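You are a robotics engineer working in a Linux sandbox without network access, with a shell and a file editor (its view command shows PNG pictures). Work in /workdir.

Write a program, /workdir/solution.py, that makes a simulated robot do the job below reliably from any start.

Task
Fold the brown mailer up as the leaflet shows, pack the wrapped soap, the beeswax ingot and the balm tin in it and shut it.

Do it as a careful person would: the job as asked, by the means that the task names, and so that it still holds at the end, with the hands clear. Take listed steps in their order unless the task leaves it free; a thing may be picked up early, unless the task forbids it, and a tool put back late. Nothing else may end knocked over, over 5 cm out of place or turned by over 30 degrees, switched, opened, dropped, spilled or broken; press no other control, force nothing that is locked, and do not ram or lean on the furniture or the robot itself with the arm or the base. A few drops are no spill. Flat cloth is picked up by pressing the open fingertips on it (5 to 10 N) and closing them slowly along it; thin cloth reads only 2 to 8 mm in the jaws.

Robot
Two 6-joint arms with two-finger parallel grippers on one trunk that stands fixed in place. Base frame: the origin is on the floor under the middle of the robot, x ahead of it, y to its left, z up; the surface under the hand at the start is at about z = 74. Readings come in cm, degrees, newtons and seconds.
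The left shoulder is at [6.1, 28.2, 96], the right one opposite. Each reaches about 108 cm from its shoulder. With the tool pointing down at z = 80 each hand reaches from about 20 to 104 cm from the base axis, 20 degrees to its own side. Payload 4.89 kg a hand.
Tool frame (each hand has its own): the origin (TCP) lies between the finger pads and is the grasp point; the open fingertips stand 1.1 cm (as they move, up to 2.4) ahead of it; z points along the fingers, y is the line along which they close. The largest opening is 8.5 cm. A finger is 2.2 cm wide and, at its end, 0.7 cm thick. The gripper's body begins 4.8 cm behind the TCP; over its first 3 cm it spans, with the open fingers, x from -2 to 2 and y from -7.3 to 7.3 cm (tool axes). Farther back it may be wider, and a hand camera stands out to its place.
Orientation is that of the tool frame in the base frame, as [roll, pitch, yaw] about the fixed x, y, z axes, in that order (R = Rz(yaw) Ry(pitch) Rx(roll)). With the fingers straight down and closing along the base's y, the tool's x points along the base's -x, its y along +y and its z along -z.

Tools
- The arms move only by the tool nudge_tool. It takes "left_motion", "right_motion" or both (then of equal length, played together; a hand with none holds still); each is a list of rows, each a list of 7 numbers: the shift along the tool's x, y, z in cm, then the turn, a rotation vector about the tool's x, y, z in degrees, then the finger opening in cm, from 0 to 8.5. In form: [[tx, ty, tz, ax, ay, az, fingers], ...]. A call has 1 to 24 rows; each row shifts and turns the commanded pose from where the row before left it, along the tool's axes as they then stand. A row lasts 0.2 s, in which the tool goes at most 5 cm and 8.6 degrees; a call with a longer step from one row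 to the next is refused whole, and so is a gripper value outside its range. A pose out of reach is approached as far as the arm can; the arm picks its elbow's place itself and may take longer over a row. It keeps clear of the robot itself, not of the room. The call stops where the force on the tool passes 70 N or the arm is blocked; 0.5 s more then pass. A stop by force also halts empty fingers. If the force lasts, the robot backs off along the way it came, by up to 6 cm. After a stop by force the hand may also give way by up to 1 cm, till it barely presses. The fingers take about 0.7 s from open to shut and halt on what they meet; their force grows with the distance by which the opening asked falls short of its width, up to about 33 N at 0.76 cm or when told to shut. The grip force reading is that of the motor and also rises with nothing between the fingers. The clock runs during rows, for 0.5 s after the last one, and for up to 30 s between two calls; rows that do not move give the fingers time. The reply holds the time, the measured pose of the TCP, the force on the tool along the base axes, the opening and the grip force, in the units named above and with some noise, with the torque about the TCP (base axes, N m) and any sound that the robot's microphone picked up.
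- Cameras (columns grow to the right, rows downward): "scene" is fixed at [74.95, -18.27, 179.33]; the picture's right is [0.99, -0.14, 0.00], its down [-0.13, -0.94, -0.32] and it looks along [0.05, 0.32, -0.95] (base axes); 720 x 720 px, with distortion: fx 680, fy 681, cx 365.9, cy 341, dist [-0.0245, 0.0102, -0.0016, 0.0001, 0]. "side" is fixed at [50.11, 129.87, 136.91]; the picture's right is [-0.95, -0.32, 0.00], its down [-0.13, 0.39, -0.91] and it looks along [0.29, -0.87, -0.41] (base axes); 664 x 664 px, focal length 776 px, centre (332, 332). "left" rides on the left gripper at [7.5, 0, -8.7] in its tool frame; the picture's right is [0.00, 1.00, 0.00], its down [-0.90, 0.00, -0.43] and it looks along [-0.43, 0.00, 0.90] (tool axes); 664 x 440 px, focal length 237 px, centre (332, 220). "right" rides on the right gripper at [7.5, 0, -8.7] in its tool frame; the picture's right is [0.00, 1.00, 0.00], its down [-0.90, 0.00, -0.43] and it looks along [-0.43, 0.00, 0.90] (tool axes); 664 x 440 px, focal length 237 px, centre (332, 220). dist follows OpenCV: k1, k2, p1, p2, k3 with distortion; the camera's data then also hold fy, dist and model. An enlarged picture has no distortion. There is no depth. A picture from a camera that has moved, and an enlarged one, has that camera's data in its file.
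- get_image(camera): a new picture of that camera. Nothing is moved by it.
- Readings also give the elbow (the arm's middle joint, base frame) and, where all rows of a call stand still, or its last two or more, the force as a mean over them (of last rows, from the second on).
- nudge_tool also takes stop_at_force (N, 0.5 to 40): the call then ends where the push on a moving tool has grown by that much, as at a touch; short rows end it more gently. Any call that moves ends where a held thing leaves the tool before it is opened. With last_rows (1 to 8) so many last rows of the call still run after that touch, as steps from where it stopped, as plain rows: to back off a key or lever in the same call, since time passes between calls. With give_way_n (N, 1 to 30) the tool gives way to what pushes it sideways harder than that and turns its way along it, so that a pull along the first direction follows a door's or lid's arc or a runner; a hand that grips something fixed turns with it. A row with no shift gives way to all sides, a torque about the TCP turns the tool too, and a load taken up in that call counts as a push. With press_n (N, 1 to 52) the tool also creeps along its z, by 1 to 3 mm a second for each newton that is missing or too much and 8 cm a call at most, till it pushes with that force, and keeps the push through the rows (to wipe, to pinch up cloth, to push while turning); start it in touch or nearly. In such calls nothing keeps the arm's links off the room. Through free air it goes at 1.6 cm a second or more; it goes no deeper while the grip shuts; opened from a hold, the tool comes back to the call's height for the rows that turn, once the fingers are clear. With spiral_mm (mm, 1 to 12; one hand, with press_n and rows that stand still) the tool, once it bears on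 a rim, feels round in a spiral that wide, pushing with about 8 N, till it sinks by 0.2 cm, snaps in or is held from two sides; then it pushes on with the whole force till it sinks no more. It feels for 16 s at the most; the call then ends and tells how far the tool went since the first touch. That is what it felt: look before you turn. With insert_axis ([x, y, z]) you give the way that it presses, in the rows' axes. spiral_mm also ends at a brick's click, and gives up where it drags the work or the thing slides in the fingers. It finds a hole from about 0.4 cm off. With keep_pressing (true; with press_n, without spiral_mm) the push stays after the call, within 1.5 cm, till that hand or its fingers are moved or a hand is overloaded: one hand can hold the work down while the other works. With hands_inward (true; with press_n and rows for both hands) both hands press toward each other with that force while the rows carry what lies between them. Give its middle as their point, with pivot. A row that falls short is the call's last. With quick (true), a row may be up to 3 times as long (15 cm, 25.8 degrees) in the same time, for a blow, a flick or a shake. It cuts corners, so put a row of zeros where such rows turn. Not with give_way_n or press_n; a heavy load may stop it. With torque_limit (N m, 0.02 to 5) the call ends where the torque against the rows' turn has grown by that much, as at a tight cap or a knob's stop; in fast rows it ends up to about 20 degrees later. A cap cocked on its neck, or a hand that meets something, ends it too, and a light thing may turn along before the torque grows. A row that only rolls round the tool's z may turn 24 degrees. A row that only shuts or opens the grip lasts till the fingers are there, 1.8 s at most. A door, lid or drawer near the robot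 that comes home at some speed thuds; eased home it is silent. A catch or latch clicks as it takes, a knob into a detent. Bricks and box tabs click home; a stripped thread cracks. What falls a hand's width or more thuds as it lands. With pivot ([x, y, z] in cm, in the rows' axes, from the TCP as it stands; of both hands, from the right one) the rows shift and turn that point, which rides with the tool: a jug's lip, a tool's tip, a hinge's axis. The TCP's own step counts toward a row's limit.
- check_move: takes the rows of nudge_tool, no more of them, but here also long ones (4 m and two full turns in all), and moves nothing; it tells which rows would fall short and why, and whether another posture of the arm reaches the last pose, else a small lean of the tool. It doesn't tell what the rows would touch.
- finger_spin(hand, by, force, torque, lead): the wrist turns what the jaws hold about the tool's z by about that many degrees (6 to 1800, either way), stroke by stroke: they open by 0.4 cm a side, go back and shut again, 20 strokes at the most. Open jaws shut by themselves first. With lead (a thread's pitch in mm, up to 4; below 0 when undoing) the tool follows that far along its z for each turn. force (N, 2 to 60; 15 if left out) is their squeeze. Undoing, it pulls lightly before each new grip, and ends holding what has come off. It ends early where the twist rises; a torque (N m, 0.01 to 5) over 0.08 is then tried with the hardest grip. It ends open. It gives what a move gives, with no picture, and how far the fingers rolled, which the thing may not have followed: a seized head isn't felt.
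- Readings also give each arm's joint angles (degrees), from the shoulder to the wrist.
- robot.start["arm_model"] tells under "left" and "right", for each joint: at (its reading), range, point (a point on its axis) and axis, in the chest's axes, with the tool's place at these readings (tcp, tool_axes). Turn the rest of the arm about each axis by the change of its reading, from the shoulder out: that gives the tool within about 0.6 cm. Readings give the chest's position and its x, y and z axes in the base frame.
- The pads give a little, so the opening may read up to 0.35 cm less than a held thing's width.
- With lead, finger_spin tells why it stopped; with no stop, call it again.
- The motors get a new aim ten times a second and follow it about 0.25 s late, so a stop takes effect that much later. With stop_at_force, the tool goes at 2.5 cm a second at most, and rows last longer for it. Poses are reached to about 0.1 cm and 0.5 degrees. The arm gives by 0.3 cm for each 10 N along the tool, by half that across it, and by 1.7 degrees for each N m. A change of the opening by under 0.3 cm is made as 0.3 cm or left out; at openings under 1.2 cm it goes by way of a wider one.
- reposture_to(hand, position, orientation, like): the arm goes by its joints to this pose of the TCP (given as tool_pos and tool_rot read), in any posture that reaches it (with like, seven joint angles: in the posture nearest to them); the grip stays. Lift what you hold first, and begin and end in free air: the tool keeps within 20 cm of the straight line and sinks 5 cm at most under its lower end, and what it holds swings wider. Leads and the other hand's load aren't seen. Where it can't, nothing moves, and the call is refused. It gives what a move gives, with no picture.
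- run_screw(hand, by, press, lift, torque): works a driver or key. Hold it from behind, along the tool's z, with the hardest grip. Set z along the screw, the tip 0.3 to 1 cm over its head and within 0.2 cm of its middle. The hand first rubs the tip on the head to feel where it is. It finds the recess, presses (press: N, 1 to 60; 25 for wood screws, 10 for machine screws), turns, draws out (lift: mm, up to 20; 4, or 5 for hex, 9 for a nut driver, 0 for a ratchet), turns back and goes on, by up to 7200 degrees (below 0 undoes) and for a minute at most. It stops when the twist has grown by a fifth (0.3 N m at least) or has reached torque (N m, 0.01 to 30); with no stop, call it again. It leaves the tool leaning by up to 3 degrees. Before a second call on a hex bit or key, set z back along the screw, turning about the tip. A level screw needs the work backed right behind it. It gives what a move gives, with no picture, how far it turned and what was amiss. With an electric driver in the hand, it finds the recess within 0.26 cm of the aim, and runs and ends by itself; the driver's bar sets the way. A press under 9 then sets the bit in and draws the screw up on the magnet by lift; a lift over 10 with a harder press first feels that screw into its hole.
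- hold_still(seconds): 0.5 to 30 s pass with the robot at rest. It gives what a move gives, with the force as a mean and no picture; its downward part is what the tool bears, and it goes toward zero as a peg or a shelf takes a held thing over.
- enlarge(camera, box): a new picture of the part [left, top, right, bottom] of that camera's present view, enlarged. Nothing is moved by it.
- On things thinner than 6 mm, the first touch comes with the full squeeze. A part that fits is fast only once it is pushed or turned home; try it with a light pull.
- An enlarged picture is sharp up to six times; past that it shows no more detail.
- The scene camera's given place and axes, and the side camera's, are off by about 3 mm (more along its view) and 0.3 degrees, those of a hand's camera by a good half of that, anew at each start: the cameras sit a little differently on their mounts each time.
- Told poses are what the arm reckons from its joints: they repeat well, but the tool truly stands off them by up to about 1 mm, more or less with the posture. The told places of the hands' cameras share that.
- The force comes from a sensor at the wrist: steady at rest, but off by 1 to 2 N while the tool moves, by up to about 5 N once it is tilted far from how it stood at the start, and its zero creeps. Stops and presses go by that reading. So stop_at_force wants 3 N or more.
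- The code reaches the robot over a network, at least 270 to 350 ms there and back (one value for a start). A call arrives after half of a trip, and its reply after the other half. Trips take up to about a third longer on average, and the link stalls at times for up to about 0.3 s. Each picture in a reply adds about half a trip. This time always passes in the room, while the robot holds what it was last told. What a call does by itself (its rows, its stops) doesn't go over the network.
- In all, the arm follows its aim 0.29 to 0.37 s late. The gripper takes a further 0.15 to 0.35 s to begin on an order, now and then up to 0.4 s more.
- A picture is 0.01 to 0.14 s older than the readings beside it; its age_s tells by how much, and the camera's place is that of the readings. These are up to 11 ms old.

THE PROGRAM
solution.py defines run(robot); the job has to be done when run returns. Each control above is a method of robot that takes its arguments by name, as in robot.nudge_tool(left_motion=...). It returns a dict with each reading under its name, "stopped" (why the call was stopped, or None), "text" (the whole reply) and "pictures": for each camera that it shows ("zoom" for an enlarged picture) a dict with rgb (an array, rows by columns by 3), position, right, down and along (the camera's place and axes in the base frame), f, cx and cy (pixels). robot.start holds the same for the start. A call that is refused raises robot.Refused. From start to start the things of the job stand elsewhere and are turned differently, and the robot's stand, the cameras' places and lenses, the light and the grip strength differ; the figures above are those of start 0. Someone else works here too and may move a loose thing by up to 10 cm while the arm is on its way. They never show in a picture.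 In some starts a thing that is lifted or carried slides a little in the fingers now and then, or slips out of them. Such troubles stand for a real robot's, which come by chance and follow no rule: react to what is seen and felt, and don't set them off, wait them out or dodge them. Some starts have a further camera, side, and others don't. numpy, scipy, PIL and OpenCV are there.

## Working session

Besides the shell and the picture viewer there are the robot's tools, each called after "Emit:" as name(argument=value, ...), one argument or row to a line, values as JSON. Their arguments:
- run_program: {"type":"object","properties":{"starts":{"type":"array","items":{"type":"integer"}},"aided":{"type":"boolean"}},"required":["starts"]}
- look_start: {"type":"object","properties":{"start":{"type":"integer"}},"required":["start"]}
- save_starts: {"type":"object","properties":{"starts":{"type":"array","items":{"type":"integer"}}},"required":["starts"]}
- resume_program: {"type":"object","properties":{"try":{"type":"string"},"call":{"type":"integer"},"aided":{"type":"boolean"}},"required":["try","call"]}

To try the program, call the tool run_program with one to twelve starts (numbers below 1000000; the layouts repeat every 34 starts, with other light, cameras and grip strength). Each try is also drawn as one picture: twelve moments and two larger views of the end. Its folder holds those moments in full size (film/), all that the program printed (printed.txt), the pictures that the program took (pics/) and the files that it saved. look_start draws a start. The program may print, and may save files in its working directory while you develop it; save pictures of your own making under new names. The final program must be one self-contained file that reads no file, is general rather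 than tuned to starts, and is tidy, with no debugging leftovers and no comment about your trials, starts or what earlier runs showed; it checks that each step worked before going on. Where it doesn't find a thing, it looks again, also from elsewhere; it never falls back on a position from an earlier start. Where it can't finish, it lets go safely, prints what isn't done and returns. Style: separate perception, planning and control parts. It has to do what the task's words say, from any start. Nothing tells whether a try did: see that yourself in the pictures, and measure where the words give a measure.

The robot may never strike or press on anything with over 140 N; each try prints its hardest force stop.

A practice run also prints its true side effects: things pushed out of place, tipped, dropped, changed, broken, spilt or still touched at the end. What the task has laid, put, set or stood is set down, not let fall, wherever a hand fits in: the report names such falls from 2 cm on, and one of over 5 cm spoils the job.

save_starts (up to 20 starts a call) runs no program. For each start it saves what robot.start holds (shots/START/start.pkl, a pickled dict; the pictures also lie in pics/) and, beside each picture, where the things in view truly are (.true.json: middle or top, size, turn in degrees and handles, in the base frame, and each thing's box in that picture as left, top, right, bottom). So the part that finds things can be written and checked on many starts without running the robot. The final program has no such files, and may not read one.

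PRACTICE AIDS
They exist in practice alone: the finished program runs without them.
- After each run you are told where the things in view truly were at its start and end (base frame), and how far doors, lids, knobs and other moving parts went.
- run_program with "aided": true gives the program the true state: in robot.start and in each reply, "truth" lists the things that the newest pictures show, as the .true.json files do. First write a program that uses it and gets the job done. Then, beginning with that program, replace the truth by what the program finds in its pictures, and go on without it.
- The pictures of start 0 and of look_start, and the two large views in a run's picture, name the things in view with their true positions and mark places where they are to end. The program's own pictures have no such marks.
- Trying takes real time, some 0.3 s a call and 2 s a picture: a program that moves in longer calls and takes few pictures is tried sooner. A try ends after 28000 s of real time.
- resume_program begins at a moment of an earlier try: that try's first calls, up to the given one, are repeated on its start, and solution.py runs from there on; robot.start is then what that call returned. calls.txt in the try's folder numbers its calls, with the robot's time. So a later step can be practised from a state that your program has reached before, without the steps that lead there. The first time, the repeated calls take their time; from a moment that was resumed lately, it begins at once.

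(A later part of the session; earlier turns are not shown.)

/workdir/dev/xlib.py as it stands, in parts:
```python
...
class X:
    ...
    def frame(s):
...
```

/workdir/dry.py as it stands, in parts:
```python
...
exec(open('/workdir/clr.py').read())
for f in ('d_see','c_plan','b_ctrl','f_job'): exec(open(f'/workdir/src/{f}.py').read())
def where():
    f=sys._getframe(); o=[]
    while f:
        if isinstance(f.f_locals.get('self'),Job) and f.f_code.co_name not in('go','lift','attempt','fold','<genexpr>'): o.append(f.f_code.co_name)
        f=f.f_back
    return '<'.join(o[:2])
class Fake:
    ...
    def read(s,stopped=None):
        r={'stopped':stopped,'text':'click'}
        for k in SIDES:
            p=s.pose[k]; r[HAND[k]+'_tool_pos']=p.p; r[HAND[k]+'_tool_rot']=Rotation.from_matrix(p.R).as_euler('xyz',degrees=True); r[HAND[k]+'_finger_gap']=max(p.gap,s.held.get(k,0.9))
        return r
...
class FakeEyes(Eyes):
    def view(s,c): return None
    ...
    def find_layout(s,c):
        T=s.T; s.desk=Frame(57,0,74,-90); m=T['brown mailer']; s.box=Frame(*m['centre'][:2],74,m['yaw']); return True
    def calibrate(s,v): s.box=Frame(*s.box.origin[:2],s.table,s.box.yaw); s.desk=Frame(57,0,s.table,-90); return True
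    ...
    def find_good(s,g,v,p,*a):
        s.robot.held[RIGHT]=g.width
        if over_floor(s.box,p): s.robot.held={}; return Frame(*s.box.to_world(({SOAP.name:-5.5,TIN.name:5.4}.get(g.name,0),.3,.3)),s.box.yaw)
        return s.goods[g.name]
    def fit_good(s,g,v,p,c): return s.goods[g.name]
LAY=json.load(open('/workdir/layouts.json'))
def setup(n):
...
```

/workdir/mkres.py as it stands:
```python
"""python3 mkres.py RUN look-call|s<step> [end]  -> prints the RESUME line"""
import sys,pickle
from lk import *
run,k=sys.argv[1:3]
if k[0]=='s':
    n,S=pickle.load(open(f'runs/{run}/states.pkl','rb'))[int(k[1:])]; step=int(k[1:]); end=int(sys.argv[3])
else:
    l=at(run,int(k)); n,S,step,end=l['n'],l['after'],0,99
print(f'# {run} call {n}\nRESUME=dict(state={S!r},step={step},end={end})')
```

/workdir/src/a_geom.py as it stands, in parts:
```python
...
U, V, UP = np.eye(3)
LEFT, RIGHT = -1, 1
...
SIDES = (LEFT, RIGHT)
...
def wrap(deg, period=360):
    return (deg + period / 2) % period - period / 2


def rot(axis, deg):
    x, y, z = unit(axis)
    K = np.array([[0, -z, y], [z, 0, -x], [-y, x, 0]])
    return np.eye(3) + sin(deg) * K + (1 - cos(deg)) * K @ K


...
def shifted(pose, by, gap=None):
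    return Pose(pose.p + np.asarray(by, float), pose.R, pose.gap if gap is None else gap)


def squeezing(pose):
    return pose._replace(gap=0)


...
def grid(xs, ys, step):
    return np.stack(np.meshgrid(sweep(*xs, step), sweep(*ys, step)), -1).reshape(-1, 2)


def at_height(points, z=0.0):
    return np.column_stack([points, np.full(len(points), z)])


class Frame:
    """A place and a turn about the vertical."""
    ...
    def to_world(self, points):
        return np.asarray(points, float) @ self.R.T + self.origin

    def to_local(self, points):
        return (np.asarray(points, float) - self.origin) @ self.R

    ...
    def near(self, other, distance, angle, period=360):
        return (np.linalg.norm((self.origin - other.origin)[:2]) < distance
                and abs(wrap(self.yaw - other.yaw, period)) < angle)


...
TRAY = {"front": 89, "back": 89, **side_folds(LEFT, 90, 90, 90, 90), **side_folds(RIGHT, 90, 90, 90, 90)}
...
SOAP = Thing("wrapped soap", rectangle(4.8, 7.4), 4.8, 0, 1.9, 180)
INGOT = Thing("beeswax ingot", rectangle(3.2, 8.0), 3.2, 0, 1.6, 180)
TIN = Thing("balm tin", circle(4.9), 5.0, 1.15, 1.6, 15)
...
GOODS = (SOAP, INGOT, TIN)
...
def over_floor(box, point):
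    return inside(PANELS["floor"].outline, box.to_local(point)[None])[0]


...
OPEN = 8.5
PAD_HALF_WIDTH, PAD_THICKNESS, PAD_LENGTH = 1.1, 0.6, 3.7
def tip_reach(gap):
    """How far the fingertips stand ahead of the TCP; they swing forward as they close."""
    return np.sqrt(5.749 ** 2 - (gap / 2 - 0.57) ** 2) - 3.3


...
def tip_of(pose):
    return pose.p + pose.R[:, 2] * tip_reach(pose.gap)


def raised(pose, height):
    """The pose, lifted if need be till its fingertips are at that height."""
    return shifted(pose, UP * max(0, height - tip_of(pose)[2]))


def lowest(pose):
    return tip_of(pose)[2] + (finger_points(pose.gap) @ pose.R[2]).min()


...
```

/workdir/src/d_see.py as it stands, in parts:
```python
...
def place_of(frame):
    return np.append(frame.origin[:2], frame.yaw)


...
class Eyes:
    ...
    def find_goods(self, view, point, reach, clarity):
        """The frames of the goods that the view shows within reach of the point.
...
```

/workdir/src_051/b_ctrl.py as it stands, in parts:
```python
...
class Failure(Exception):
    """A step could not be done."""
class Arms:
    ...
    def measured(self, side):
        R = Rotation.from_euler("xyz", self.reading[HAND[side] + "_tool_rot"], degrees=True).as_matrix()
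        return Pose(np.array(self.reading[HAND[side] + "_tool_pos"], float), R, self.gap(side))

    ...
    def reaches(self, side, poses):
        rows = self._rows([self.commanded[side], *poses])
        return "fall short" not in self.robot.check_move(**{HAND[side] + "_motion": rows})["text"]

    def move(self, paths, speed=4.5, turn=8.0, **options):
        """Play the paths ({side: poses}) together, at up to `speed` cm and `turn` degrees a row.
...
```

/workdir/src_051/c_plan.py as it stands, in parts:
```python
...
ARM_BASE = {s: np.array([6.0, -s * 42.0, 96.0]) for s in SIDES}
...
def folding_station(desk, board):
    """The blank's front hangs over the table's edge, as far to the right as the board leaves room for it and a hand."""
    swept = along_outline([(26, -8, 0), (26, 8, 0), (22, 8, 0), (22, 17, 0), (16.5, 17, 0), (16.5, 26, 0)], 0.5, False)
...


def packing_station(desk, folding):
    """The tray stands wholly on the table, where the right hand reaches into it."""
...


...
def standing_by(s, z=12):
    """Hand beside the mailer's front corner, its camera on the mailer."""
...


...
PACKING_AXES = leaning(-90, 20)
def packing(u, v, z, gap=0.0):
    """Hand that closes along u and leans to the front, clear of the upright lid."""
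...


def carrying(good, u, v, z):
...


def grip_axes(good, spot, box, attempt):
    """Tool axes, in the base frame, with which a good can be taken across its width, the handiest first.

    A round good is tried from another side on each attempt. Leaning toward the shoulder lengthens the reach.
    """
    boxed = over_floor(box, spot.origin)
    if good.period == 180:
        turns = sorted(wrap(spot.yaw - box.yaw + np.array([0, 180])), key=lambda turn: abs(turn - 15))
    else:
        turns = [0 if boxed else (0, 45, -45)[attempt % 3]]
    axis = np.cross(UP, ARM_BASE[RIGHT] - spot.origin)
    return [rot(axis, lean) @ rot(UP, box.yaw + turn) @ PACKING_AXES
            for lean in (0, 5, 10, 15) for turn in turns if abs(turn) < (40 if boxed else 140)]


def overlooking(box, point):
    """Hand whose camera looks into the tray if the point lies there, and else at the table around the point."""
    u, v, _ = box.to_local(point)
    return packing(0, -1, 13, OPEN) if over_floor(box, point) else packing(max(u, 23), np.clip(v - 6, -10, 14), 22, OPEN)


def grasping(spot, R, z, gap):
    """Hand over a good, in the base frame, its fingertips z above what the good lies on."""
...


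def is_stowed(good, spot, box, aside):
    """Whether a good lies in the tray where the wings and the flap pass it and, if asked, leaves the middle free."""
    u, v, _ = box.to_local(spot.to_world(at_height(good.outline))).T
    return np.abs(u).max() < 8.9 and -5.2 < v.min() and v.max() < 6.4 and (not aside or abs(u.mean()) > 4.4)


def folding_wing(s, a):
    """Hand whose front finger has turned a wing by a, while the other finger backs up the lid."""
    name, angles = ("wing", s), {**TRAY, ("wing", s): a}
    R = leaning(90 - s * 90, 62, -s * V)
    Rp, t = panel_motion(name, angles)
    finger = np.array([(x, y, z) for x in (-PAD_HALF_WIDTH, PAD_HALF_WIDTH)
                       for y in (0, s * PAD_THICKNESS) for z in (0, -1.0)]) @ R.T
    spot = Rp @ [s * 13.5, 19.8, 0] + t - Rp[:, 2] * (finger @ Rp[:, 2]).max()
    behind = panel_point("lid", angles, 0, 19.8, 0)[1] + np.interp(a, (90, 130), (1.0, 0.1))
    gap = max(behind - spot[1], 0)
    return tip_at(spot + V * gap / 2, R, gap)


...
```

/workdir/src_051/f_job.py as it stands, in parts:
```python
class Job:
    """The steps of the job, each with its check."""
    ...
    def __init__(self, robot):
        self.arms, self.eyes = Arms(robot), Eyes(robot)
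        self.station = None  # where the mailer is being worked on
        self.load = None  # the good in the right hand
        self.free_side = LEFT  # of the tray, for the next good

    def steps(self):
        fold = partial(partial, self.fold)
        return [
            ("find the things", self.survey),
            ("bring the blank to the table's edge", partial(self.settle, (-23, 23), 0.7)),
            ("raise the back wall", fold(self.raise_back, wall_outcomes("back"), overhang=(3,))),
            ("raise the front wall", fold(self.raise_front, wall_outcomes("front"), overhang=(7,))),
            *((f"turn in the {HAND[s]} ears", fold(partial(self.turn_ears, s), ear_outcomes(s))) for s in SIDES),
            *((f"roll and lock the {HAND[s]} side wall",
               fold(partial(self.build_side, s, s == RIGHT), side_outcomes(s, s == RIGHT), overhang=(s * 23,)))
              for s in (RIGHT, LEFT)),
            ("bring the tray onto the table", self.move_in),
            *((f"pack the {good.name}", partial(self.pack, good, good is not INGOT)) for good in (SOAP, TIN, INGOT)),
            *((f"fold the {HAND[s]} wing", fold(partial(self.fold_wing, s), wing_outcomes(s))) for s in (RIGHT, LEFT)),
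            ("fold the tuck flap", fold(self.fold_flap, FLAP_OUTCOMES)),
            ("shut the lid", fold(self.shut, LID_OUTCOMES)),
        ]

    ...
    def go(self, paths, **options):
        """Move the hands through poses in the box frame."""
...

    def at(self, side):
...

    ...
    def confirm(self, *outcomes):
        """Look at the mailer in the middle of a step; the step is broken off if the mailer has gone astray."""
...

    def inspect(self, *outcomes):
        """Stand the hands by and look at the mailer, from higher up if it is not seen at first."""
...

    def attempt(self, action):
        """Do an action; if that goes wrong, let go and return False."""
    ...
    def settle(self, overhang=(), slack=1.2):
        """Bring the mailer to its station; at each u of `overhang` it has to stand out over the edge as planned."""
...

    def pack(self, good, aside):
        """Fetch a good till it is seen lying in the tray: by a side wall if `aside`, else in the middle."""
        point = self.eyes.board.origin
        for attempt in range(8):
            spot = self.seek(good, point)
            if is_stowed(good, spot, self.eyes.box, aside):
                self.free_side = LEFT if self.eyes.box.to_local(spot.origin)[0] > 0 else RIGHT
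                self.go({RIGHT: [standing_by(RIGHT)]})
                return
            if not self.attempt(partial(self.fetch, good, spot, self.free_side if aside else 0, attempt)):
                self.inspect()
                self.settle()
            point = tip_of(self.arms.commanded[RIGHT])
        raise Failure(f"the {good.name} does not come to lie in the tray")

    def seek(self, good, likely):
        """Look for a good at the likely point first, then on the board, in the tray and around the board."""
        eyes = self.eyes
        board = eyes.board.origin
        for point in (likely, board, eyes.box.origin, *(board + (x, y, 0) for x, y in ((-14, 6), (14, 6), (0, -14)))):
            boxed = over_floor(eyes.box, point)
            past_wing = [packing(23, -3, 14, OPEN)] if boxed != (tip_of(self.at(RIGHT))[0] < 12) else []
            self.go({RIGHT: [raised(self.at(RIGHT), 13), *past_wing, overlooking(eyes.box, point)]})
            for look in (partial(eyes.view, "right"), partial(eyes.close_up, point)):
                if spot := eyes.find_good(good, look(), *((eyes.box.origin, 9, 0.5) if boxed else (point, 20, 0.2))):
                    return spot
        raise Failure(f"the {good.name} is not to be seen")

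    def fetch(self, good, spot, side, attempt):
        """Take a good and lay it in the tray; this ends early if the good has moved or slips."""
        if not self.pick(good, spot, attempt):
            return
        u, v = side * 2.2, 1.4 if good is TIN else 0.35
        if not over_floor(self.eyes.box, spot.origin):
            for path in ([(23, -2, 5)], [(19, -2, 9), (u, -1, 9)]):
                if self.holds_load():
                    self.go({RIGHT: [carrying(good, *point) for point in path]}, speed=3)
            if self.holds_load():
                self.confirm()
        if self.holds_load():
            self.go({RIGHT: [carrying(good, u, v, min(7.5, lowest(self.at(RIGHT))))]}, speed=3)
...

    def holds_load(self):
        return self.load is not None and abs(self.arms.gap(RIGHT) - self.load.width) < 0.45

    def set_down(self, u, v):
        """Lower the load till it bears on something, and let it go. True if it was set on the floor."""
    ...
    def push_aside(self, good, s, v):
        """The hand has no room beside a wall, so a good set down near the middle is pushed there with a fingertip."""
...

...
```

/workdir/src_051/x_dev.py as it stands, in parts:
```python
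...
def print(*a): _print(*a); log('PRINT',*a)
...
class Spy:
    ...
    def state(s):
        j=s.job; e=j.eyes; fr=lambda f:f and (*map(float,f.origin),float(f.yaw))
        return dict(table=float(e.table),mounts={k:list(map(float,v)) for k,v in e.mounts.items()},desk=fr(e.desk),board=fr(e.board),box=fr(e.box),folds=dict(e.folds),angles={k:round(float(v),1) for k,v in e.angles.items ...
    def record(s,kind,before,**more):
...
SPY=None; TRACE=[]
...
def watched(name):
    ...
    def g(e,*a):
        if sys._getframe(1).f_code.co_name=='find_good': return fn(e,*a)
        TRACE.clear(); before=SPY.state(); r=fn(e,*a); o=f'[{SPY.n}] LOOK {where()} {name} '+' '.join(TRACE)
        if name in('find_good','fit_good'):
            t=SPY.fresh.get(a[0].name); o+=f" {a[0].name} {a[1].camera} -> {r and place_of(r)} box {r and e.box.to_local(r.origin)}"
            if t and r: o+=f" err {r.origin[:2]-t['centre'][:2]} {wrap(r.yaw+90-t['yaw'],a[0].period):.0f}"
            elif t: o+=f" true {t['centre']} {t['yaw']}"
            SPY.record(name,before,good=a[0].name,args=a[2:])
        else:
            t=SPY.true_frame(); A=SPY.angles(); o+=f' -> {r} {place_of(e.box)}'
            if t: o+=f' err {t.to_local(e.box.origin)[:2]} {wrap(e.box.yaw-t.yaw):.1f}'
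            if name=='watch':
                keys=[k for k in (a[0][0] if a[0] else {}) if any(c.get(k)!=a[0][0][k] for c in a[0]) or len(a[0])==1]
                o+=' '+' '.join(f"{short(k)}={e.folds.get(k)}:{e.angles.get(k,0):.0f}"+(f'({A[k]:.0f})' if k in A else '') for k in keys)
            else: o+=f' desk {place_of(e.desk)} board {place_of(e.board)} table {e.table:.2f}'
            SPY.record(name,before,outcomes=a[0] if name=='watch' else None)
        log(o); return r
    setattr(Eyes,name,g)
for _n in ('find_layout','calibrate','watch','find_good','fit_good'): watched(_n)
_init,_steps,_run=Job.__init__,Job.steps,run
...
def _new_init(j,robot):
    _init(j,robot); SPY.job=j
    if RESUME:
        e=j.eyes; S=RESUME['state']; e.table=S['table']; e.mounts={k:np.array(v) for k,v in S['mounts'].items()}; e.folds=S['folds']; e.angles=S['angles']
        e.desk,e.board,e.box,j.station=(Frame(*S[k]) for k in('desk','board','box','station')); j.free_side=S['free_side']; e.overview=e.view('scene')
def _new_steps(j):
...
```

```bash
cd /workdir; cat > ed.py <<'E'
def sub(f,a,b,n=1):
    s=open(f).read(); assert s.count(a)>=1,(f,a); assert n==0 or s.count(a)==n,(f,a,s.count(a)); open(f,'w').write(s.replace(a,b))
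def between(f,a,b,new):
    s=open(f).read(); i=s.index(a); j=s.index(b,i) if b else len(s); open(f,'w').write(s[:i]+new+s[j:])
g,d,c,b,j,x=('/workdir/src/'+n+'.py' for n in('a_geom','d_see','c_plan','b_ctrl','f_job','x_dev'))
E
python3 - <<'E'
exec(open('/workdir/ed.py').read())
between(c,"def grip_axes(","def overlooking(",'''def grip_axes(good, spot, box):
    """Tool axes, in the base frame, with which a good can be taken across its width, the handiest first.

    Leaning toward the shoulder lengthens the reach.
    """
    if good is TIN:
        turns = (0, 45, -45)
    else:
        turns = sorted(wrap(spot.yaw - box.yaw + np.array([0, 180])), key=lambda turn: abs(turn - 15))
    axis = np.cross(UP, ARM_BASE[RIGHT] - spot.origin)
    return [rot(axis, lean) @ rot(UP, box.yaw + turn) @ PACKING_AXES
            for lean in (0, 5, 10, 15) for turn in turns if abs(turn) < 140]


''')
between(c,"def is_stowed(","def folding_wing(",'''def touching(good, spot, R, z):
    """Closed hand, in the base frame, whose lowest edge is z above the middle of a good's top."""
    pose = grasping(spot, R, good.top + z, 0)
    return shifted(pose, -PAD_HALF_WIDTH * R[:, 0] * (1, 1, 0) * np.sign(-R[2, 0]))


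def room(grip, obstacles):
    """How far the obstacles' points stay from a hand's jaws and body as it comes down to the grip."""
    obstacles = obstacles[obstacles[:, 2] > lowest(grip) + 0.5]
    x, y, z = (np.vstack([obstacles - grip.p - UP * height for height in (0, 4, 8)]) @ grip.R).T
    blocks = (PAD_HALF_WIDTH, grip.gap / 2 + 1.2, tip_reach(grip.gap)), (2, 7.3, -2.5)
    return min(np.max([np.abs(x) - dx, np.abs(y) - dy, z - dz], 0).min() for dx, dy, dz in blocks)


def way_out(grip, obstacles):
    """The shortest shift after which the grip has ample room."""
    return max(at_height(grid((-8, 8), (-8, 8), 1)),
               key=lambda by: min(room(shifted(grip, by), obstacles), 1.2) - 0.03 * np.linalg.norm(by))


def span(good, spot, box):
    """The least and the greatest (u, v) of a good in the box frame."""
    corners = box.to_local(spot.to_world(at_height(good.outline)))[:, :2]
    return corners.min(0), corners.max(0)


def is_stowed(good, spot, box, aside):
    """Whether a good lies in the tray where the wings and the flap pass it and, if asked, leaves the middle free."""
    (left, front), (right, back) = span(good, spot, box)
    return max(-left, right) < 8.9 and -5.2 < front and back < 6.4 and (not aside or max(left, -right) > 7 - good.width)


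''')
sub(j,"        self.free_side = LEFT  # of the tray, for the next good\n","        self.vacant = {s: s * 8.0 for s in SIDES}  # the u up to which the tray is empty on either side\n")
sub(j,'''partial(self.pack, good, good is not INGOT)) for good in (SOAP, TIN, INGOT)),''','''partial(self.pack, good, good is not GOODS[-1])) for good in GOODS),''')
between(j,"    def pack(self","    def holds_load(",'''    def pack(self, good, aside):
        """Fetch a good till it is seen lying in the tray: by a side wall if `aside`, else in the middle."""
        eyes, point, tried = self.eyes, self.eyes.board.origin, None
        for _ in range(10):
            others = self.seek(good, point)
            spot = others.pop(good)
            if is_stowed(good, spot, eyes.box, aside):
                (left, _), (right, _) = span(good, spot, eyes.box)
                self.vacant.update({LEFT: right} if left + right < 0 else {RIGHT: left})
                self.go({RIGHT: [standing_by(RIGHT)]})
                return
            if tried and spot.near(tried, 1, 5, good.period):
                others[good] = spot  # something unseen is in the way, so the good has to leave its place
            side = max(SIDES, key=lambda s: abs(self.vacant[s])) if aside else 0
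            if not self.attempt(partial(self.fetch, good, spot, eyes.obstacles(others), side)):
                self.inspect()
                self.settle()
            point, tried = tip_of(self.arms.commanded[RIGHT]), spot
        raise Failure(f"the {good.name} does not come to lie in the tray")

    def seek(self, good, likely):
        """Look for a good at the likely point first, then on the board, in the tray and around the board.

        Gives the frames of all the goods that are seen along with it.
        """
        eyes = self.eyes
        board = eyes.board.origin
        for point in (likely, board, eyes.box.origin, *(board + (x, y, 0) for x, y in ((-14, 6), (14, 6), (0, -14)))):
            boxed = over_floor(eyes.box, point)
            past_wing = [packing(23, -3, 14, OPEN)] if boxed != (tip_of(self.at(RIGHT))[0] < 12) else []
            self.go({RIGHT: [raised(self.at(RIGHT), 13), *past_wing, overlooking(eyes.box, point)]})
            for look in (partial(eyes.view, "right"), partial(eyes.close_up, point)):
                goods = eyes.find_goods(look(), *((eyes.box.origin, 9, 0.5) if boxed else (point, 20, 0.2)))
                if good in goods:
                    return goods
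        raise Failure(f"the {good.name} is not to be seen")

    def fetch(self, good, spot, obstacles, side):
        """Take a good and lay it in the tray; this ends early if the good has no room, has moved or slips."""
        grips = [grasping(spot, R, 0, good.width + 2.4) for R in grip_axes(good, spot, self.eyes.box)]
        grips.sort(key=lambda grip: room(grip, obstacles) < 0.2)
        grip = next((grip for grip in grips if self.arms.reaches(RIGHT, [shifted(grip, UP * 5), grip])), None)
        if grip is None:
            raise Failure(f"the {good.name} is out of reach")
        if room(grip, obstacles) < 0.2:
            self.drag_good(good, spot, grip.R, way_out(grip, obstacles))
        elif self.pick(good, spot, grip.R, grip.gap):
            self.stow(good, side, over_floor(self.eyes.box, spot.origin))

    def drag_good(self, good, spot, R, by):
        """Press a fingertip on a good and draw it along."""
        arms, finger = self.arms, partial(touching, good, spot, R)
        arms.move({RIGHT: [shifted(finger(9), (-4, 0, 0)), finger(3.5)]})
        if arms.move({RIGHT: [finger(-0.8)]}, speed=0.3, stop_at_force=4):
            pressing = shifted(arms.measured(RIGHT), -UP * 6 / self.STIFFNESS, 0)
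            arms.move({RIGHT: [pressing, pressing, shifted(pressing, by), shifted(pressing, by + UP)]}, speed=0.4)

    def pick(self, good, spot, R, wide):
        """Feel down astride a good, see that it is still there, and lift it. False if it was not."""
        arms, eyes = self.arms, self.eyes
        arms.move({RIGHT: [shifted(grasping(spot, R, 11, wide), (-4, 0, 0)), grasping(spot, R, 5, wide)]})
        seen = eyes.find_goods(eyes.view("right"), spot.origin, 9, 0.5).get(good)
        if not seen or not seen.near(spot, 1.5, 10, good.period):
            return False
        arms.move({RIGHT: [grasping(seen, R, 4.5, wide)]})
        arms.move({RIGHT: [grasping(seen, R, -1.2, wide)]}, speed=0.3, stop_at_force=4)
        ground = lowest(arms.commanded[RIGHT]) - seen.origin[2]
        still = eyes.fit_good(good, eyes.view("right"), place_of(seen), 0.55)
        if ground > 1.2 or not still or not still.near(seen, 1.0, 10, good.period):
            return False
        grip = grasping(seen, R, ground + 0.25, good.width)
        arms.move({RIGHT: [grip._replace(gap=wide)] + [squeezing(grip)] * 2})
        self.load = good
        if not self.holds_load():
            self.load = None
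            arms.move({RIGHT: [grip._replace(gap=wide)] * 3})
            return False
        arms.move({RIGHT: [shifted(squeezing(grip), UP * 3.6)]}, speed=1.5)
        return True

    def stow(self, good, side, boxed):
        """Carry the load into the tray, unless it is `boxed` already, and leave it by that side or in the middle."""
        u = side * 2.2 if side else np.clip(np.mean([*self.vacant.values()]), -2.2, 2.2)
        v = 1.4 if good is TIN else 0.35
        if not boxed:
            for path in ([(23, -2, 5)], [(19, -2, 9), (u, -1, 9)]):
                if self.holds_load():
                    self.go({RIGHT: [carrying(good, *point) for point in path]}, speed=3)
            if self.holds_load():
                self.confirm()
        if self.holds_load():
            self.go({RIGHT: [carrying(good, u, v, min(7.5, lowest(self.at(RIGHT))))]}, speed=3)
        if self.holds_load() and self.set_down(u, v) and side:
            self.push_aside(good, side, v)
        self.load = None

''')
# dev
sub(x,"free_side=j.free_side","vacant={k:float(v) for k,v in j.vacant.items()}")
sub(x,"j.free_side=S['free_side']","j.vacant=S.get('vacant',j.vacant)")
sub(x,"co_name=='find_good'","co_name=='find_goods'")
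sub(x,"'watch','find_good','fit_good')","'watch','find_goods','fit_good')")
sub(x,"""        if name in('find_good','fit_good'):
""","""        if name=='find_goods':
            o=f'[{SPY.n}] LOOK {where()} {a[0].camera}'
            for G in GOODS:
                t=SPY.fresh.get(G.name); f=r.get(G)
                if f: o+=f" | {G.name.split()[1]} {e.box.to_local(f.origin)[:2].round(1)} {wrap(f.yaw-e.box.yaw,G.period):.0f}"+(f" err {np.linalg.norm(f.origin[:2]-t['centre'][:2]):.1f}" if t else ' ?')
                elif t and np.abs(np.array(t['centre'][:2])-a[1][:2]).max()<a[2]: o+=f" | no {G.name.split()[1]} {e.box.to_local(t['centre']).round(1)}"
                if t and t['tilt']>3: o+=f" TILT {t['tilt']}"
            o+=' '+' '.join(k for k in TRACE if k[0]=='=')
            SPY.record(name,before,args=a[1:])
        elif name=='fit_good':
""")
E
cat > t2.py <<'E'
exec(open('pt.py').read())
print(list(LAY.items())[0] if isinstance(LAY,dict) else LAY[0])
E
python3 t2.py | cut -c1-600; sed -n 1,60p dry.py | cut -c1-220
```

```text
('0', {'o': [72.7, 29.3], 'yaw': -112.0, 'b': [87.8, -9.7], 'byaw': 167.0})
"""dry run: IK on every commanded row"""
import sys,os
exec(open('/workdir/clr.py').read())
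for f in ('d_see','c_plan','b_ctrl','f_job'): exec(open(f'/workdir/src/{f}.py').read())
def where():
    f=sys._getframe(); o=[]
    while f:
        if isinstance(f.f_locals.get('self'),Job) and f.f_code.co_name not in('go','lift','attempt','fold','<genexpr>'): o.append(f.f_code.co_name)
        f=f.f_back
    return '<'.join(o[:2])
class Fake:
    def __init__(s):
        s.q={k:ARM[k].at.copy() for k in SIDES}; s.pose={k:Pose(*ARM[k].fk(s.q[k])[:2],8.5) for k in SIDES}; s.held={}; s.start=s.read(); s.rec=[]; s.rows=0; s.calls=0
    def read(s,stopped=None):
        r={'stopped':stopped,'text':'click'}
        for k in SIDES:
            p=s.pose[k]; r[HAND[k]+'_tool_pos']=p.p; r[HAND[k]+'_tool_rot']=Rotation.from_matrix(p.R).as_euler('xyz',degrees=True); r[HAND[k]+'_finger_gap']=max(p.gap,s.held.get(k,0.9))
        return r
    def hold_still(s,seconds): s.rows+=5*seconds; return s.read()
    def check_move(s,**kw):
        k=LEFT if 'left_motion' in kw else RIGHT; p=s.pose[k]; q=s.q[k]
        for r in list(kw.values())[0]:
            n=Pose(p.p+p.R@r[:3],p.R@Rotation.from_rotvec(r[3:6],degrees=True).as_matrix(),r[6])
            for t in np.linspace(0,1,8)[1:]: b=blend(p,n,t); q,e=ARM[k].ik(b.p,b.R,q)
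            p=n
            if e>0.1 or abs(q[2])<12: return {'text':'fall short'}
        return {'text':'ok'}
    def nudge_tool(s,**kw):
        n=len(kw.get('left_motion') or kw['right_motion']); s.rows+=n; s.calls+=1; tag=where()
        for i in range(n):
            for k in SIDES:
                if HAND[k]+'_motion' in kw:
                    r=kw[HAND[k]+'_motion'][i]; p=s.pose[k]
                    assert np.linalg.norm(r[:3])<=5 and np.linalg.norm(r[3:6])<=8.6,(tag,r)
                    s.pose[k]=p=Pose(p.p+p.R@r[:3],p.R@Rotation.from_rotvec(r[3:6],degrees=True).as_matrix(),r[6])
                    s.q[k],e=ARM[k].ik(p.p,p.R,s.q[k]); s.rec.append((tag,k,s.q[k].copy(),e,s.gap() if i%3==0 else 99,p,s.job.eyes.box,dict(s.job.eyes.folds)))
                    if 'stop_at_force' in kw and lowest(p)<{'feel_table':74,'pick':74.9,'set_down':74.6}.get(tag.split('<')[0],0)+.05: return s.read('as much as was asked')
        return s.read()
    def caps(s,k):
        x,R,P,A=ARM[k].fk(s.q[k]); z=R[:,2]; n=unit(P[4]-P[3]); c=x-z*24.2; t=unit(c-P[4])
        return [(x-z*12,c-z*3,4.6),(c,P[4]-t*3,4.6),(P[4],P[3]-n*3,4.6),(P[3],P[2],4.8),(P[2]-n*3,P[2]+n*15,6.5),(P[2]+n*13.1,P[1],6.5)]
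    def gap(s):
        return min(np.linalg.norm(np.linspace(a,b,10)[:,None]-np.linspace(c,d,10)[None],axis=-1).min()-r-q for a,b,r in s.caps(LEFT) for c,d,q in s.caps(RIGHT))
import glob,json,pickle
def truth(n):
    T={}
    for f in glob.glob(f'/workdir/shots/{n}/pics/*.true.json'):
        j=json.load(open(f)); j=j if isinstance(j,list) else j.get('things',j)
        for t in j: T[t['name']]=t
    return T
class FakeEyes(Eyes):
    def view(s,c): return None
    def close_up(s,p): return None
    def find_layout(s,c):
        T=s.T; s.desk=Frame(57,0,74,-90); m=T['brown mailer']; s.box=Frame(*m['centre'][:2],74,m['yaw']); return True
    def calibrate(s,v): s.box=Frame(*s.box.origin[:2],s.table,s.box.yaw); s.desk=Frame(57,0,s.table,-90); return True
    def watch(s,o):
        s.folds={**s.folds,**(o[0] if o else {})}; s.angles={k:s.folds.get(k,0) for k in PANELS}; return True
    def find_good(s,g,v,p,*a):
        s.robot.held[RIGHT]=g.width
```

```bash
cd /workdir; sed -n 58,100p dry.py | cut -c1-260
```

```text
        s.folds={**s.folds,**(o[0] if o else {})}; s.angles={k:s.folds.get(k,0) for k in PANELS}; return True
    def find_good(s,g,v,p,*a):
        s.robot.held[RIGHT]=g.width
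        if over_floor(s.box,p): s.robot.held={}; return Frame(*s.box.to_world(({SOAP.name:-5.5,TIN.name:5.4}.get(g.name,0),.3,.3)),s.box.yaw)
        return s.goods[g.name]
    def fit_good(s,g,v,p,c): return s.goods[g.name]
LAY=json.load(open('/workdir/layouts.json'))
def setup(n):
    r=Fake(); j=Job(r); r.job=j; j.eyes=e=FakeEyes(r); e.T=T=truth(n)
    have=[g for g in (TIN,INGOT,SOAP) if g.name in T]; off={TIN.name:1,INGOT.name:0,SOAP.name:-1}
    b=T.get('order board') or T[INGOT.name]; e.board=Frame(*b['centre'][:2],74,T[have[-1].name]['yaw'])
    if len(have)==3: e.goods={g.name:Frame(*T[g.name]['centre'][:2],74.9,T[g.name]['yaw']-90) for g in have}
    else:
        g=[g for g in have if g is not INGOT][0]; d=(np.r_[T[g.name]['centre'][:2],74]-e.board.origin)*off[g.name]
        e.goods={k:Frame(*(e.board.origin+d*o+UP*.9),e.board.yaw-90) for k,o in off.items()}
    return r,j
def summary(r):
    from itertools import groupby
    for tag,g in groupby(r.rec,lambda t:t[0]):
        g=list(g)
        for k in SIDES:
            Q=np.array([t[2] for t in g if t[1]==k])
            if not len(Q): continue
            e=max(t[3] for t in g if t[1]==k); gap=min(t[4] for t in g)
            bad=[]
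            if Q[:,0].max()>47: bad.append(f'pan {Q[:,0].max():.1f}')
            if np.abs(Q[:,2]).max()>149: bad.append(f'elbow {np.abs(Q[:,2]).max():.0f}')
            if Q[:,3].max()>265: bad.append(f'q4 {Q[:,3].max():.0f}')
            if np.abs(Q[:,5]).max()>165: bad.append(f'roll {np.abs(Q[:,5]).max():.0f}')
            if np.abs(np.sin(np.radians(Q[:,4]))).min()<0.25: bad.append('wrist sing')
            if e>0.1: bad.append(f'err {e:.1f}')
            if gap<3: bad.append(f'arms {gap:.1f}')
            if bad: print('  ',tag,HAND[k],bad)
def dry(n,only=None):
    r,j=setup(n)
    for i,(w,f) in enumerate(j.steps()):
        if only is None or i in only:
            try: f()
            except Failure as e: print('   FAIL',w,e); return
        if i==0: y0=j.station.origin[1]
    print('layout',n,'y0',y0,'rows',r.rows,'calls',r.calls); summary(r); return r
if __name__=='__main__':
    for n in map(int,sys.argv[1:]): dry(n)
```

```bash
cd /workdir; python3 - <<'E'
exec(open('/workdir/ed.py').read())
between('dry.py',"    def find_good(s,g","LAY=json",'''    def find_goods(s,v,p,*a):
        g=s.job_good; s.robot.held[RIGHT]=g.width
        if over_floor(s.box,p): s.robot.held={}; s.goods[g]=Frame(*s.box.to_world(({SOAP:-5.6,INGOT:6.3}.get(g,0.7),.3,.3)),s.box.yaw)
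        return dict(s.goods)
    def fit_good(s,g,v,p,c): return s.goods[g]
_pack=Job.pack
def _p(j,g,a): j.eyes.job_good=g; _pack(j,g,a)
Job.pack=_p
''')
sub('dry.py',"e.goods={g.name:Frame","e.goods={g:Frame")
sub('dry.py',"e.goods={k:Frame(*(e.board.origin+d*o+UP*.9),e.board.yaw-90) for k,o in off.items()}","e.goods={k:Frame(*(e.board.origin+d*off[k.name]+UP*.9),e.board.yaw-90) for k in GOODS}")
sub(j,'''        for _ in range(10):
            others = self.seek(good, point)''','''        for attempt in range(10):
            others = self.seek(good, point)''')
sub(j,"if is_stowed(good, spot, eyes.box, aside):","if is_stowed(good, spot, eyes.box, aside and attempt < 6):")
E
cat > t2.py <<'E'
exec(open('dry.py').read().split("if __name__")[0])
for n in range(34):
    r,j=setup(n); e=j.eyes; e.find_layout(0); e.calibrate(0); st=packing_station(e.desk,folding_station(e.desk,e.board)); e.box=st; e.angles={**TRAY,'lid':2}
    o=[]
    for g in GOODS:
        sp=e.goods.pop(g); ob=e.obstacles(e.goods); t0=__import__('time').time()
        gr=[grasping(sp,R,0,g.width+2.4) for R in grip_axes(g,sp,e.box)]
        o.append(f"{room(gr[0],ob):.1f}")
    print(n,*o,end='; ')
t0=__import__('time').time(); print(way_out(gr[0],ob),len(ob),__import__('time').time()-t0)
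E
python3 t2.py; python3 dry.py 29 12 2>&1 | tail -12 | cut -c1-160
```

```text
0 1.6 1.8 5.2; 1 1.6 1.8 25.0; 2 1.6 1.8 11.3; 3 1.6 1.8 19.9; 4 1.6 1.7 15.1; 5 1.6 1.7 17.8; 6 1.6 1.8 16.8; 7 1.6 1.7 11.5; 8 1.6 1.8 22.2; 9 1.5 1.7 13.7; 10 1.5 1.8 10.9; 11 1.6 1.7 13.5; 12 1.6 1.7 11.5; 13 1.5 1.8 18.0; 14 1.5 1.8 8.0; 15 1.5 1.8 5.7; 16 1.5 1.8 16.7; 17 1.5 1.8 21.8; 18 1.6 1.8 30.1; 19 1.6 1.8 17.3; 20 1.6 1.7 20.5; 21 1.6 1.8 17.0; 22 1.6 1.8 10.0; 23 1.5 1.8 2.3; 24 1.5 1.8 14.1; 25 1.6 1.8 10.8; 26 1.6 1.8 16.4; 27 1.6 1.8 30.3; 28 1.5 1.8 7.2; 29 1.6 1.7 1.7; 30 1.6 1.7 26.3; 31 1.6 1.8 9.0; 32 1.5 1.8 20.8; 33 1.6 1.8 29.4; [0. 0. 0.] 2746 0.08537030220031738
layout 29 y0 31.5 rows 2342 calls 193
   raise_back right ['pan 47.5']
   press<raise_back right ['pan 47.5']
   raise_front right ['pan 47.4']
layout 12 y0 24.5 rows 2347 calls 194
```

```bash
cd /workdir; python3 mkres.py 051_start29 s9 12 > src/e_res.py; ./mk dev e_res.py
```

```text
1681 solution.py
```

Emit:
resume_program(
  try="051_start29",
  call=208,
  aided=true,
)

```text
start 29: the program ran to its end; ended at 692 s after 61 calls; force stops 0; side effects: none; picture: runs/052_start29/film.png
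truly, at the start (base frame, cm): brown mailer middle [75.8, 39.5, 74.1], turned -141.0 degrees; wrapped soap middle [89.3, -0.4, 75.8], turned -98.0 degrees; brown mailer inside top [76.0, 39.1, 74.3], turned -141.0 degrees; beeswax ingot middle [81.2, 0.7, 75.7], turned -98.0 degrees; balm tin middle [73.1, 1.9, 75.7], turned -98.0 degrees; brown mailer front wall middle [69.6, 47.0, 74.1], turned to 0.0 degrees (shut 90.0, open 0.0); brown mailer right front ear middle [59.7, 38.8, 74.1], turned to -0.0 degrees (shut 90.0, open 0.0); brown mailer right outer wall middle [65.1, 30.7, 74.1], turned to 0.0 degrees (shut 90.0, open 0.0); brown mailer right wall top middle [62.2, 28.4, 74.1], turned to 0.0 degrees (shut 90.0, open 0.0); brown mailer left front ear middle [79.6, 55.1, 74.1], turned to -0.0 degrees (shut 90.0, open 0.0); brown mailer right inner wall middle [59.4, 26.0, 74.1], turned to 0.0 degrees (shut 90.0, open 0.0); brown mailer back wall middle [82.0, 31.9, 74.1], turned to -0.0 degrees (shut 90.0, open 0.0); brown mailer left outer wall middle [86.4, 48.2, 74.1], turned to 0.0 degrees (shut 90.0, open 0.0); brown mailer right back ear middle [71.9, 23.8, 74.1], turned to 0.0 degrees (shut 90.0, open 0.0); brown mailer left wall top middle [89.3, 50.5, 74.1], turned to 0.0 degrees (shut 90.0, open 0.0); order board middle [81.2, 0.7, 74.4], turned -98.0 degrees
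truly, at the end (base frame, cm): brown mailer middle [69.4, 24.0, 74.1], turned -90.0 degrees; wrapped soap middle [86.5, -0.7, 75.8], turned -97.0 degrees; brown mailer inside top [69.8, 24.0, 74.3], turned -90.0 degrees; beeswax ingot middle [81.2, 0.7, 75.7], turned -98.0 degrees; balm tin middle [73.1, 1.8, 75.7], turned -98.0 degrees; order board middle [81.2, 0.7, 74.4], turned -98.0 degrees; brown mailer right lid wing middle [75.9, 12.2, 87.3], turned to -1.0 degrees (shut 90.0, open 0.0); brown mailer left wall top middle [69.4, 34.0, 80.9], turned to 93.0 degrees (shut 90.0, open 0.0); brown mailer left lid wing middle [75.9, 35.7, 87.3], turned to 0.0 degrees (shut 90.0, open 0.0); brown mailer left front ear middle [65.9, 34.0, 77.4], turned to 89.6 degrees (shut 90.0, open 0.0); brown mailer left outer wall middle [69.4, 34.3, 77.6], turned to 89.6 degrees (shut 90.0, open 0.0); brown mailer left inner wall middle [69.4, 33.6, 77.6], turned to 86.4 degrees (shut 90.0, open 0.0); brown mailer right back ear middle [72.9, 14.0, 77.4], turned to 89.6 degrees (shut 90.0, open 0.0); brown mailer left back ear middle [73.0, 34.0, 77.4], turned to 89.6 degrees (shut 90.0, open 0.0); brown mailer right wall top middle [69.4, 14.0, 80.9], turned to 90.7 degrees (shut 90.0, open 0.0); brown mailer right outer wall middle [69.4, 13.6, 77.6], turned to 89.6 degrees (shut 90.0, open 0.0)
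truly, parts that move: brown mailer front wall turns from 90 (shut) to 0 (open) degrees: 0 at the start, -1.7 to 138.9 on the way, 89.4 at the end; brown mailer right front ear turns from 90 (shut) to 0 (open) degrees: -0 at the start, -8 to 143.1 on the way, 89.6 at the end; brown mailer right outer wall turns from 90 (shut) to 0 (open) degrees: 0 at the start, 0 to 94.4 on the way, 89.6 at the end; brown mailer right wall top turns from 90 (shut) to 0 (open) degrees: 0 at the start, -0.6 to 91.1 on the way, 90.7 at the end; brown mailer left front ear turns from 90 (shut) to 0 (open) degrees: -0 at the start, -8 to 155.6 on the way, 89.6 at the end; brown mailer right inner wall turns from 90 (shut) to 0 (open) degrees: 0 at the start, 0 to 111 on the way, 88.7 at the end; brown mailer back wall turns from 90 (shut) to 0 (open) degrees: -0 at the start, -0.9 to 139.3 on the way, 89.6 at the end; brown mailer left outer wall turns from 90 (shut) to 0 (open) degrees: 0 at the start, 0 to 90.4 on the way, 89.6 at the end
Giving up: the wrapped soap does not come to lie in the tray. Not done: pack the wrapped soap; pack the beeswax ingot; pack the balm tin
```

```bash
cd /workdir; sed 's/  */ /g' runs/052_start29/log.txt | cut -c1-190 | head -42
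```

```text
STEP 9 pack the wrapped soap after call 1
[2] seek<pack t=509.7 | r [23.11 5.79 22.49] F[ 1 -1 0] g8.53 p25
[3] LOOK seek<pack right | soap [24.4 20.1] 76 err 0.2 | ingot [23.2 12.1] 82 err 0.3 | tin [22. 3.8] 1 err 0.1 =1.00 =0.90 =0.58
[4] fetch<pack check_move every row is in reach
[5] pick<fetch t=515.3 | r [24.5 20.05 6.41] F[ 1 -1 1] g7.12 p13
[6] LOOK pick<fetch right | soap [23.5 17. ] 83 err 0.2 | ingot [22.9 11.9] 83 err 0.3 =0.98 =0.96
[7] seek<pack t=520.0 | r [24.52 13.96 22.43] F[ 0 -1 -1] g8.45 p22
[8] LOOK seek<pack right | soap [23.7 17.1] 85 err 0.1 | ingot [23.2 12. ] 82 err 0.2 | no tin [22. 3.7 1.8] =0.97 =0.86
[9] fetch<pack check_move every row is in reach
[10] drag_good<fetch t=525.9 | r [22.71 17.15 6.76] F[ 1 -1 0] g0.0 p14
[11] drag_good<fetch t=529.8 TOUCH | r [22.75 17.27 3.18] F[ 0 -2 2] g0.0 p14
[12] drag_good<fetch t=533.5 | r [22.85 20.28 3.87] F[ 1 -2 1] g0.0 p14
[13] seek<pack t=538.1 | r [23.17 13.98 22.35] F[ 0 -1 0] g8.53 p22
[14] LOOK seek<pack right | soap [23.6 17.2] 85 err 0.1 | ingot [23.1 12.1] 82 err 0.2 | no tin [22. 3.7 1.8] =0.97 =0.88
[15] fetch<pack check_move every row is in reach
[16] drag_good<fetch t=543.9 | r [22.67 17.25 6.66] F[ 0 -2 0] g0.0 p14
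[17] drag_good<fetch t=547.7 TOUCH | r [22.68 17.28 3.16] F[ 0 -1 2] g0.0 p14
[18] drag_good<fetch t=553.0 | r [28.76 15.24 3.8 ] F[ 1 -1 0] g0.0 p10
[19] seek<pack t=557.5 | r [28.81 9.18 22.3 ] F[ 1 0 -1] g8.53 p20
[20] LOOK seek<pack right | soap [23.7 17.2] 85 err 0.0 | ingot [23.2 12. ] 82 err 0.2 | tin [22.1 3.8] 0 err 0.1 =1.00 =0.97 =0.73
[21] fetch<pack check_move every row is in reach
[22] drag_good<fetch t=563.7 | r [22.71 17.21 6.7 ] F[ 1 -2 1] g0.0 p14
[23] drag_good<fetch t=567.6 TOUCH | r [22.74 17.26 3.16] F[ 1 -1 2] g0.0 p14
[24] drag_good<fetch t=573.0 | r [28.91 16.23 3.84] F[ 0 -2 0] g0.0 p10
[25] seek<pack t=577.6 | r [28.95 10.1 22.3 ] F[ 0 -1 0] g8.53 p19
[26] LOOK seek<pack right | soap [24.2 17. ] 88 err 0.1 | ingot [23.2 12.1] 82 err 0.2 | tin [22. 3.8] 0 err 0.1 =0.97 =1.00 =0.73
[27] fetch<pack check_move every row is in reach
[28] drag_good<fetch t=583.6 | r [23.32 16.87 6.59] F[ 0 -2 1] g0.0 p14
[29] drag_good<fetch t=587.3 TOUCH | r [23.26 16.96 3.16] F[ 1 -2 2] g0.0 p14
[30] drag_good<fetch t=592.4 | r [29.37 16.91 3.94] F[ 1 -2 1] g0.0 p10
[31] seek<pack t=597.1 | r [29.4 10.83 22.4 ] F[ 1 -1 -1] g8.53 p19
[32] LOOK seek<pack right | soap [24.3 17.1] 86 err 0.0 | ingot [23.2 12. ] 82 err 0.2 | tin [22.1 3.8] 1 err 0.1 =0.98 =1.00 =0.81
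[33] fetch<pack check_move every row is in reach
[34] drag_good<fetch t=603.0 | r [23.44 17.06 6.72] F[ 1 -2 1] g0.0 p14
[35] drag_good<fetch t=606.9 TOUCH | r [23.39 17.12 3.17] F[ 1 -2 2] g0.0 p14
[36] drag_good<fetch t=611.9 | r [29.47 17.13 3.92] F[ 1 -2 0] g0.0 p10
[37] seek<pack t=616.6 | r [29.54 11.09 22.34] F[ 0 -1 0] g8.53 p19
[38] LOOK seek<pack right | soap [24.4 17. ] 86 err 0.0 | ingot [23.2 12.1] 82 err 0.2 | tin [22.1 3.8] 1 err 0.1 =0.98 =1.00 =0.82
[39] fetch<pack check_move every row is in reach
[40] drag_good<fetch t=622.7 | r [23.46 17.03 6.74] F[ 1 -3 1] g0.0 p14
[41] drag_good<fetch t=626.7 TOUCH | r [23.44 17.08 3.17] F[ 1 -2 2] g0.0 p14
[42] drag_good<fetch t=631.8 | r [29.49 17.11 3.9 ] F[ 0 -1 0] g0.0 p10
```

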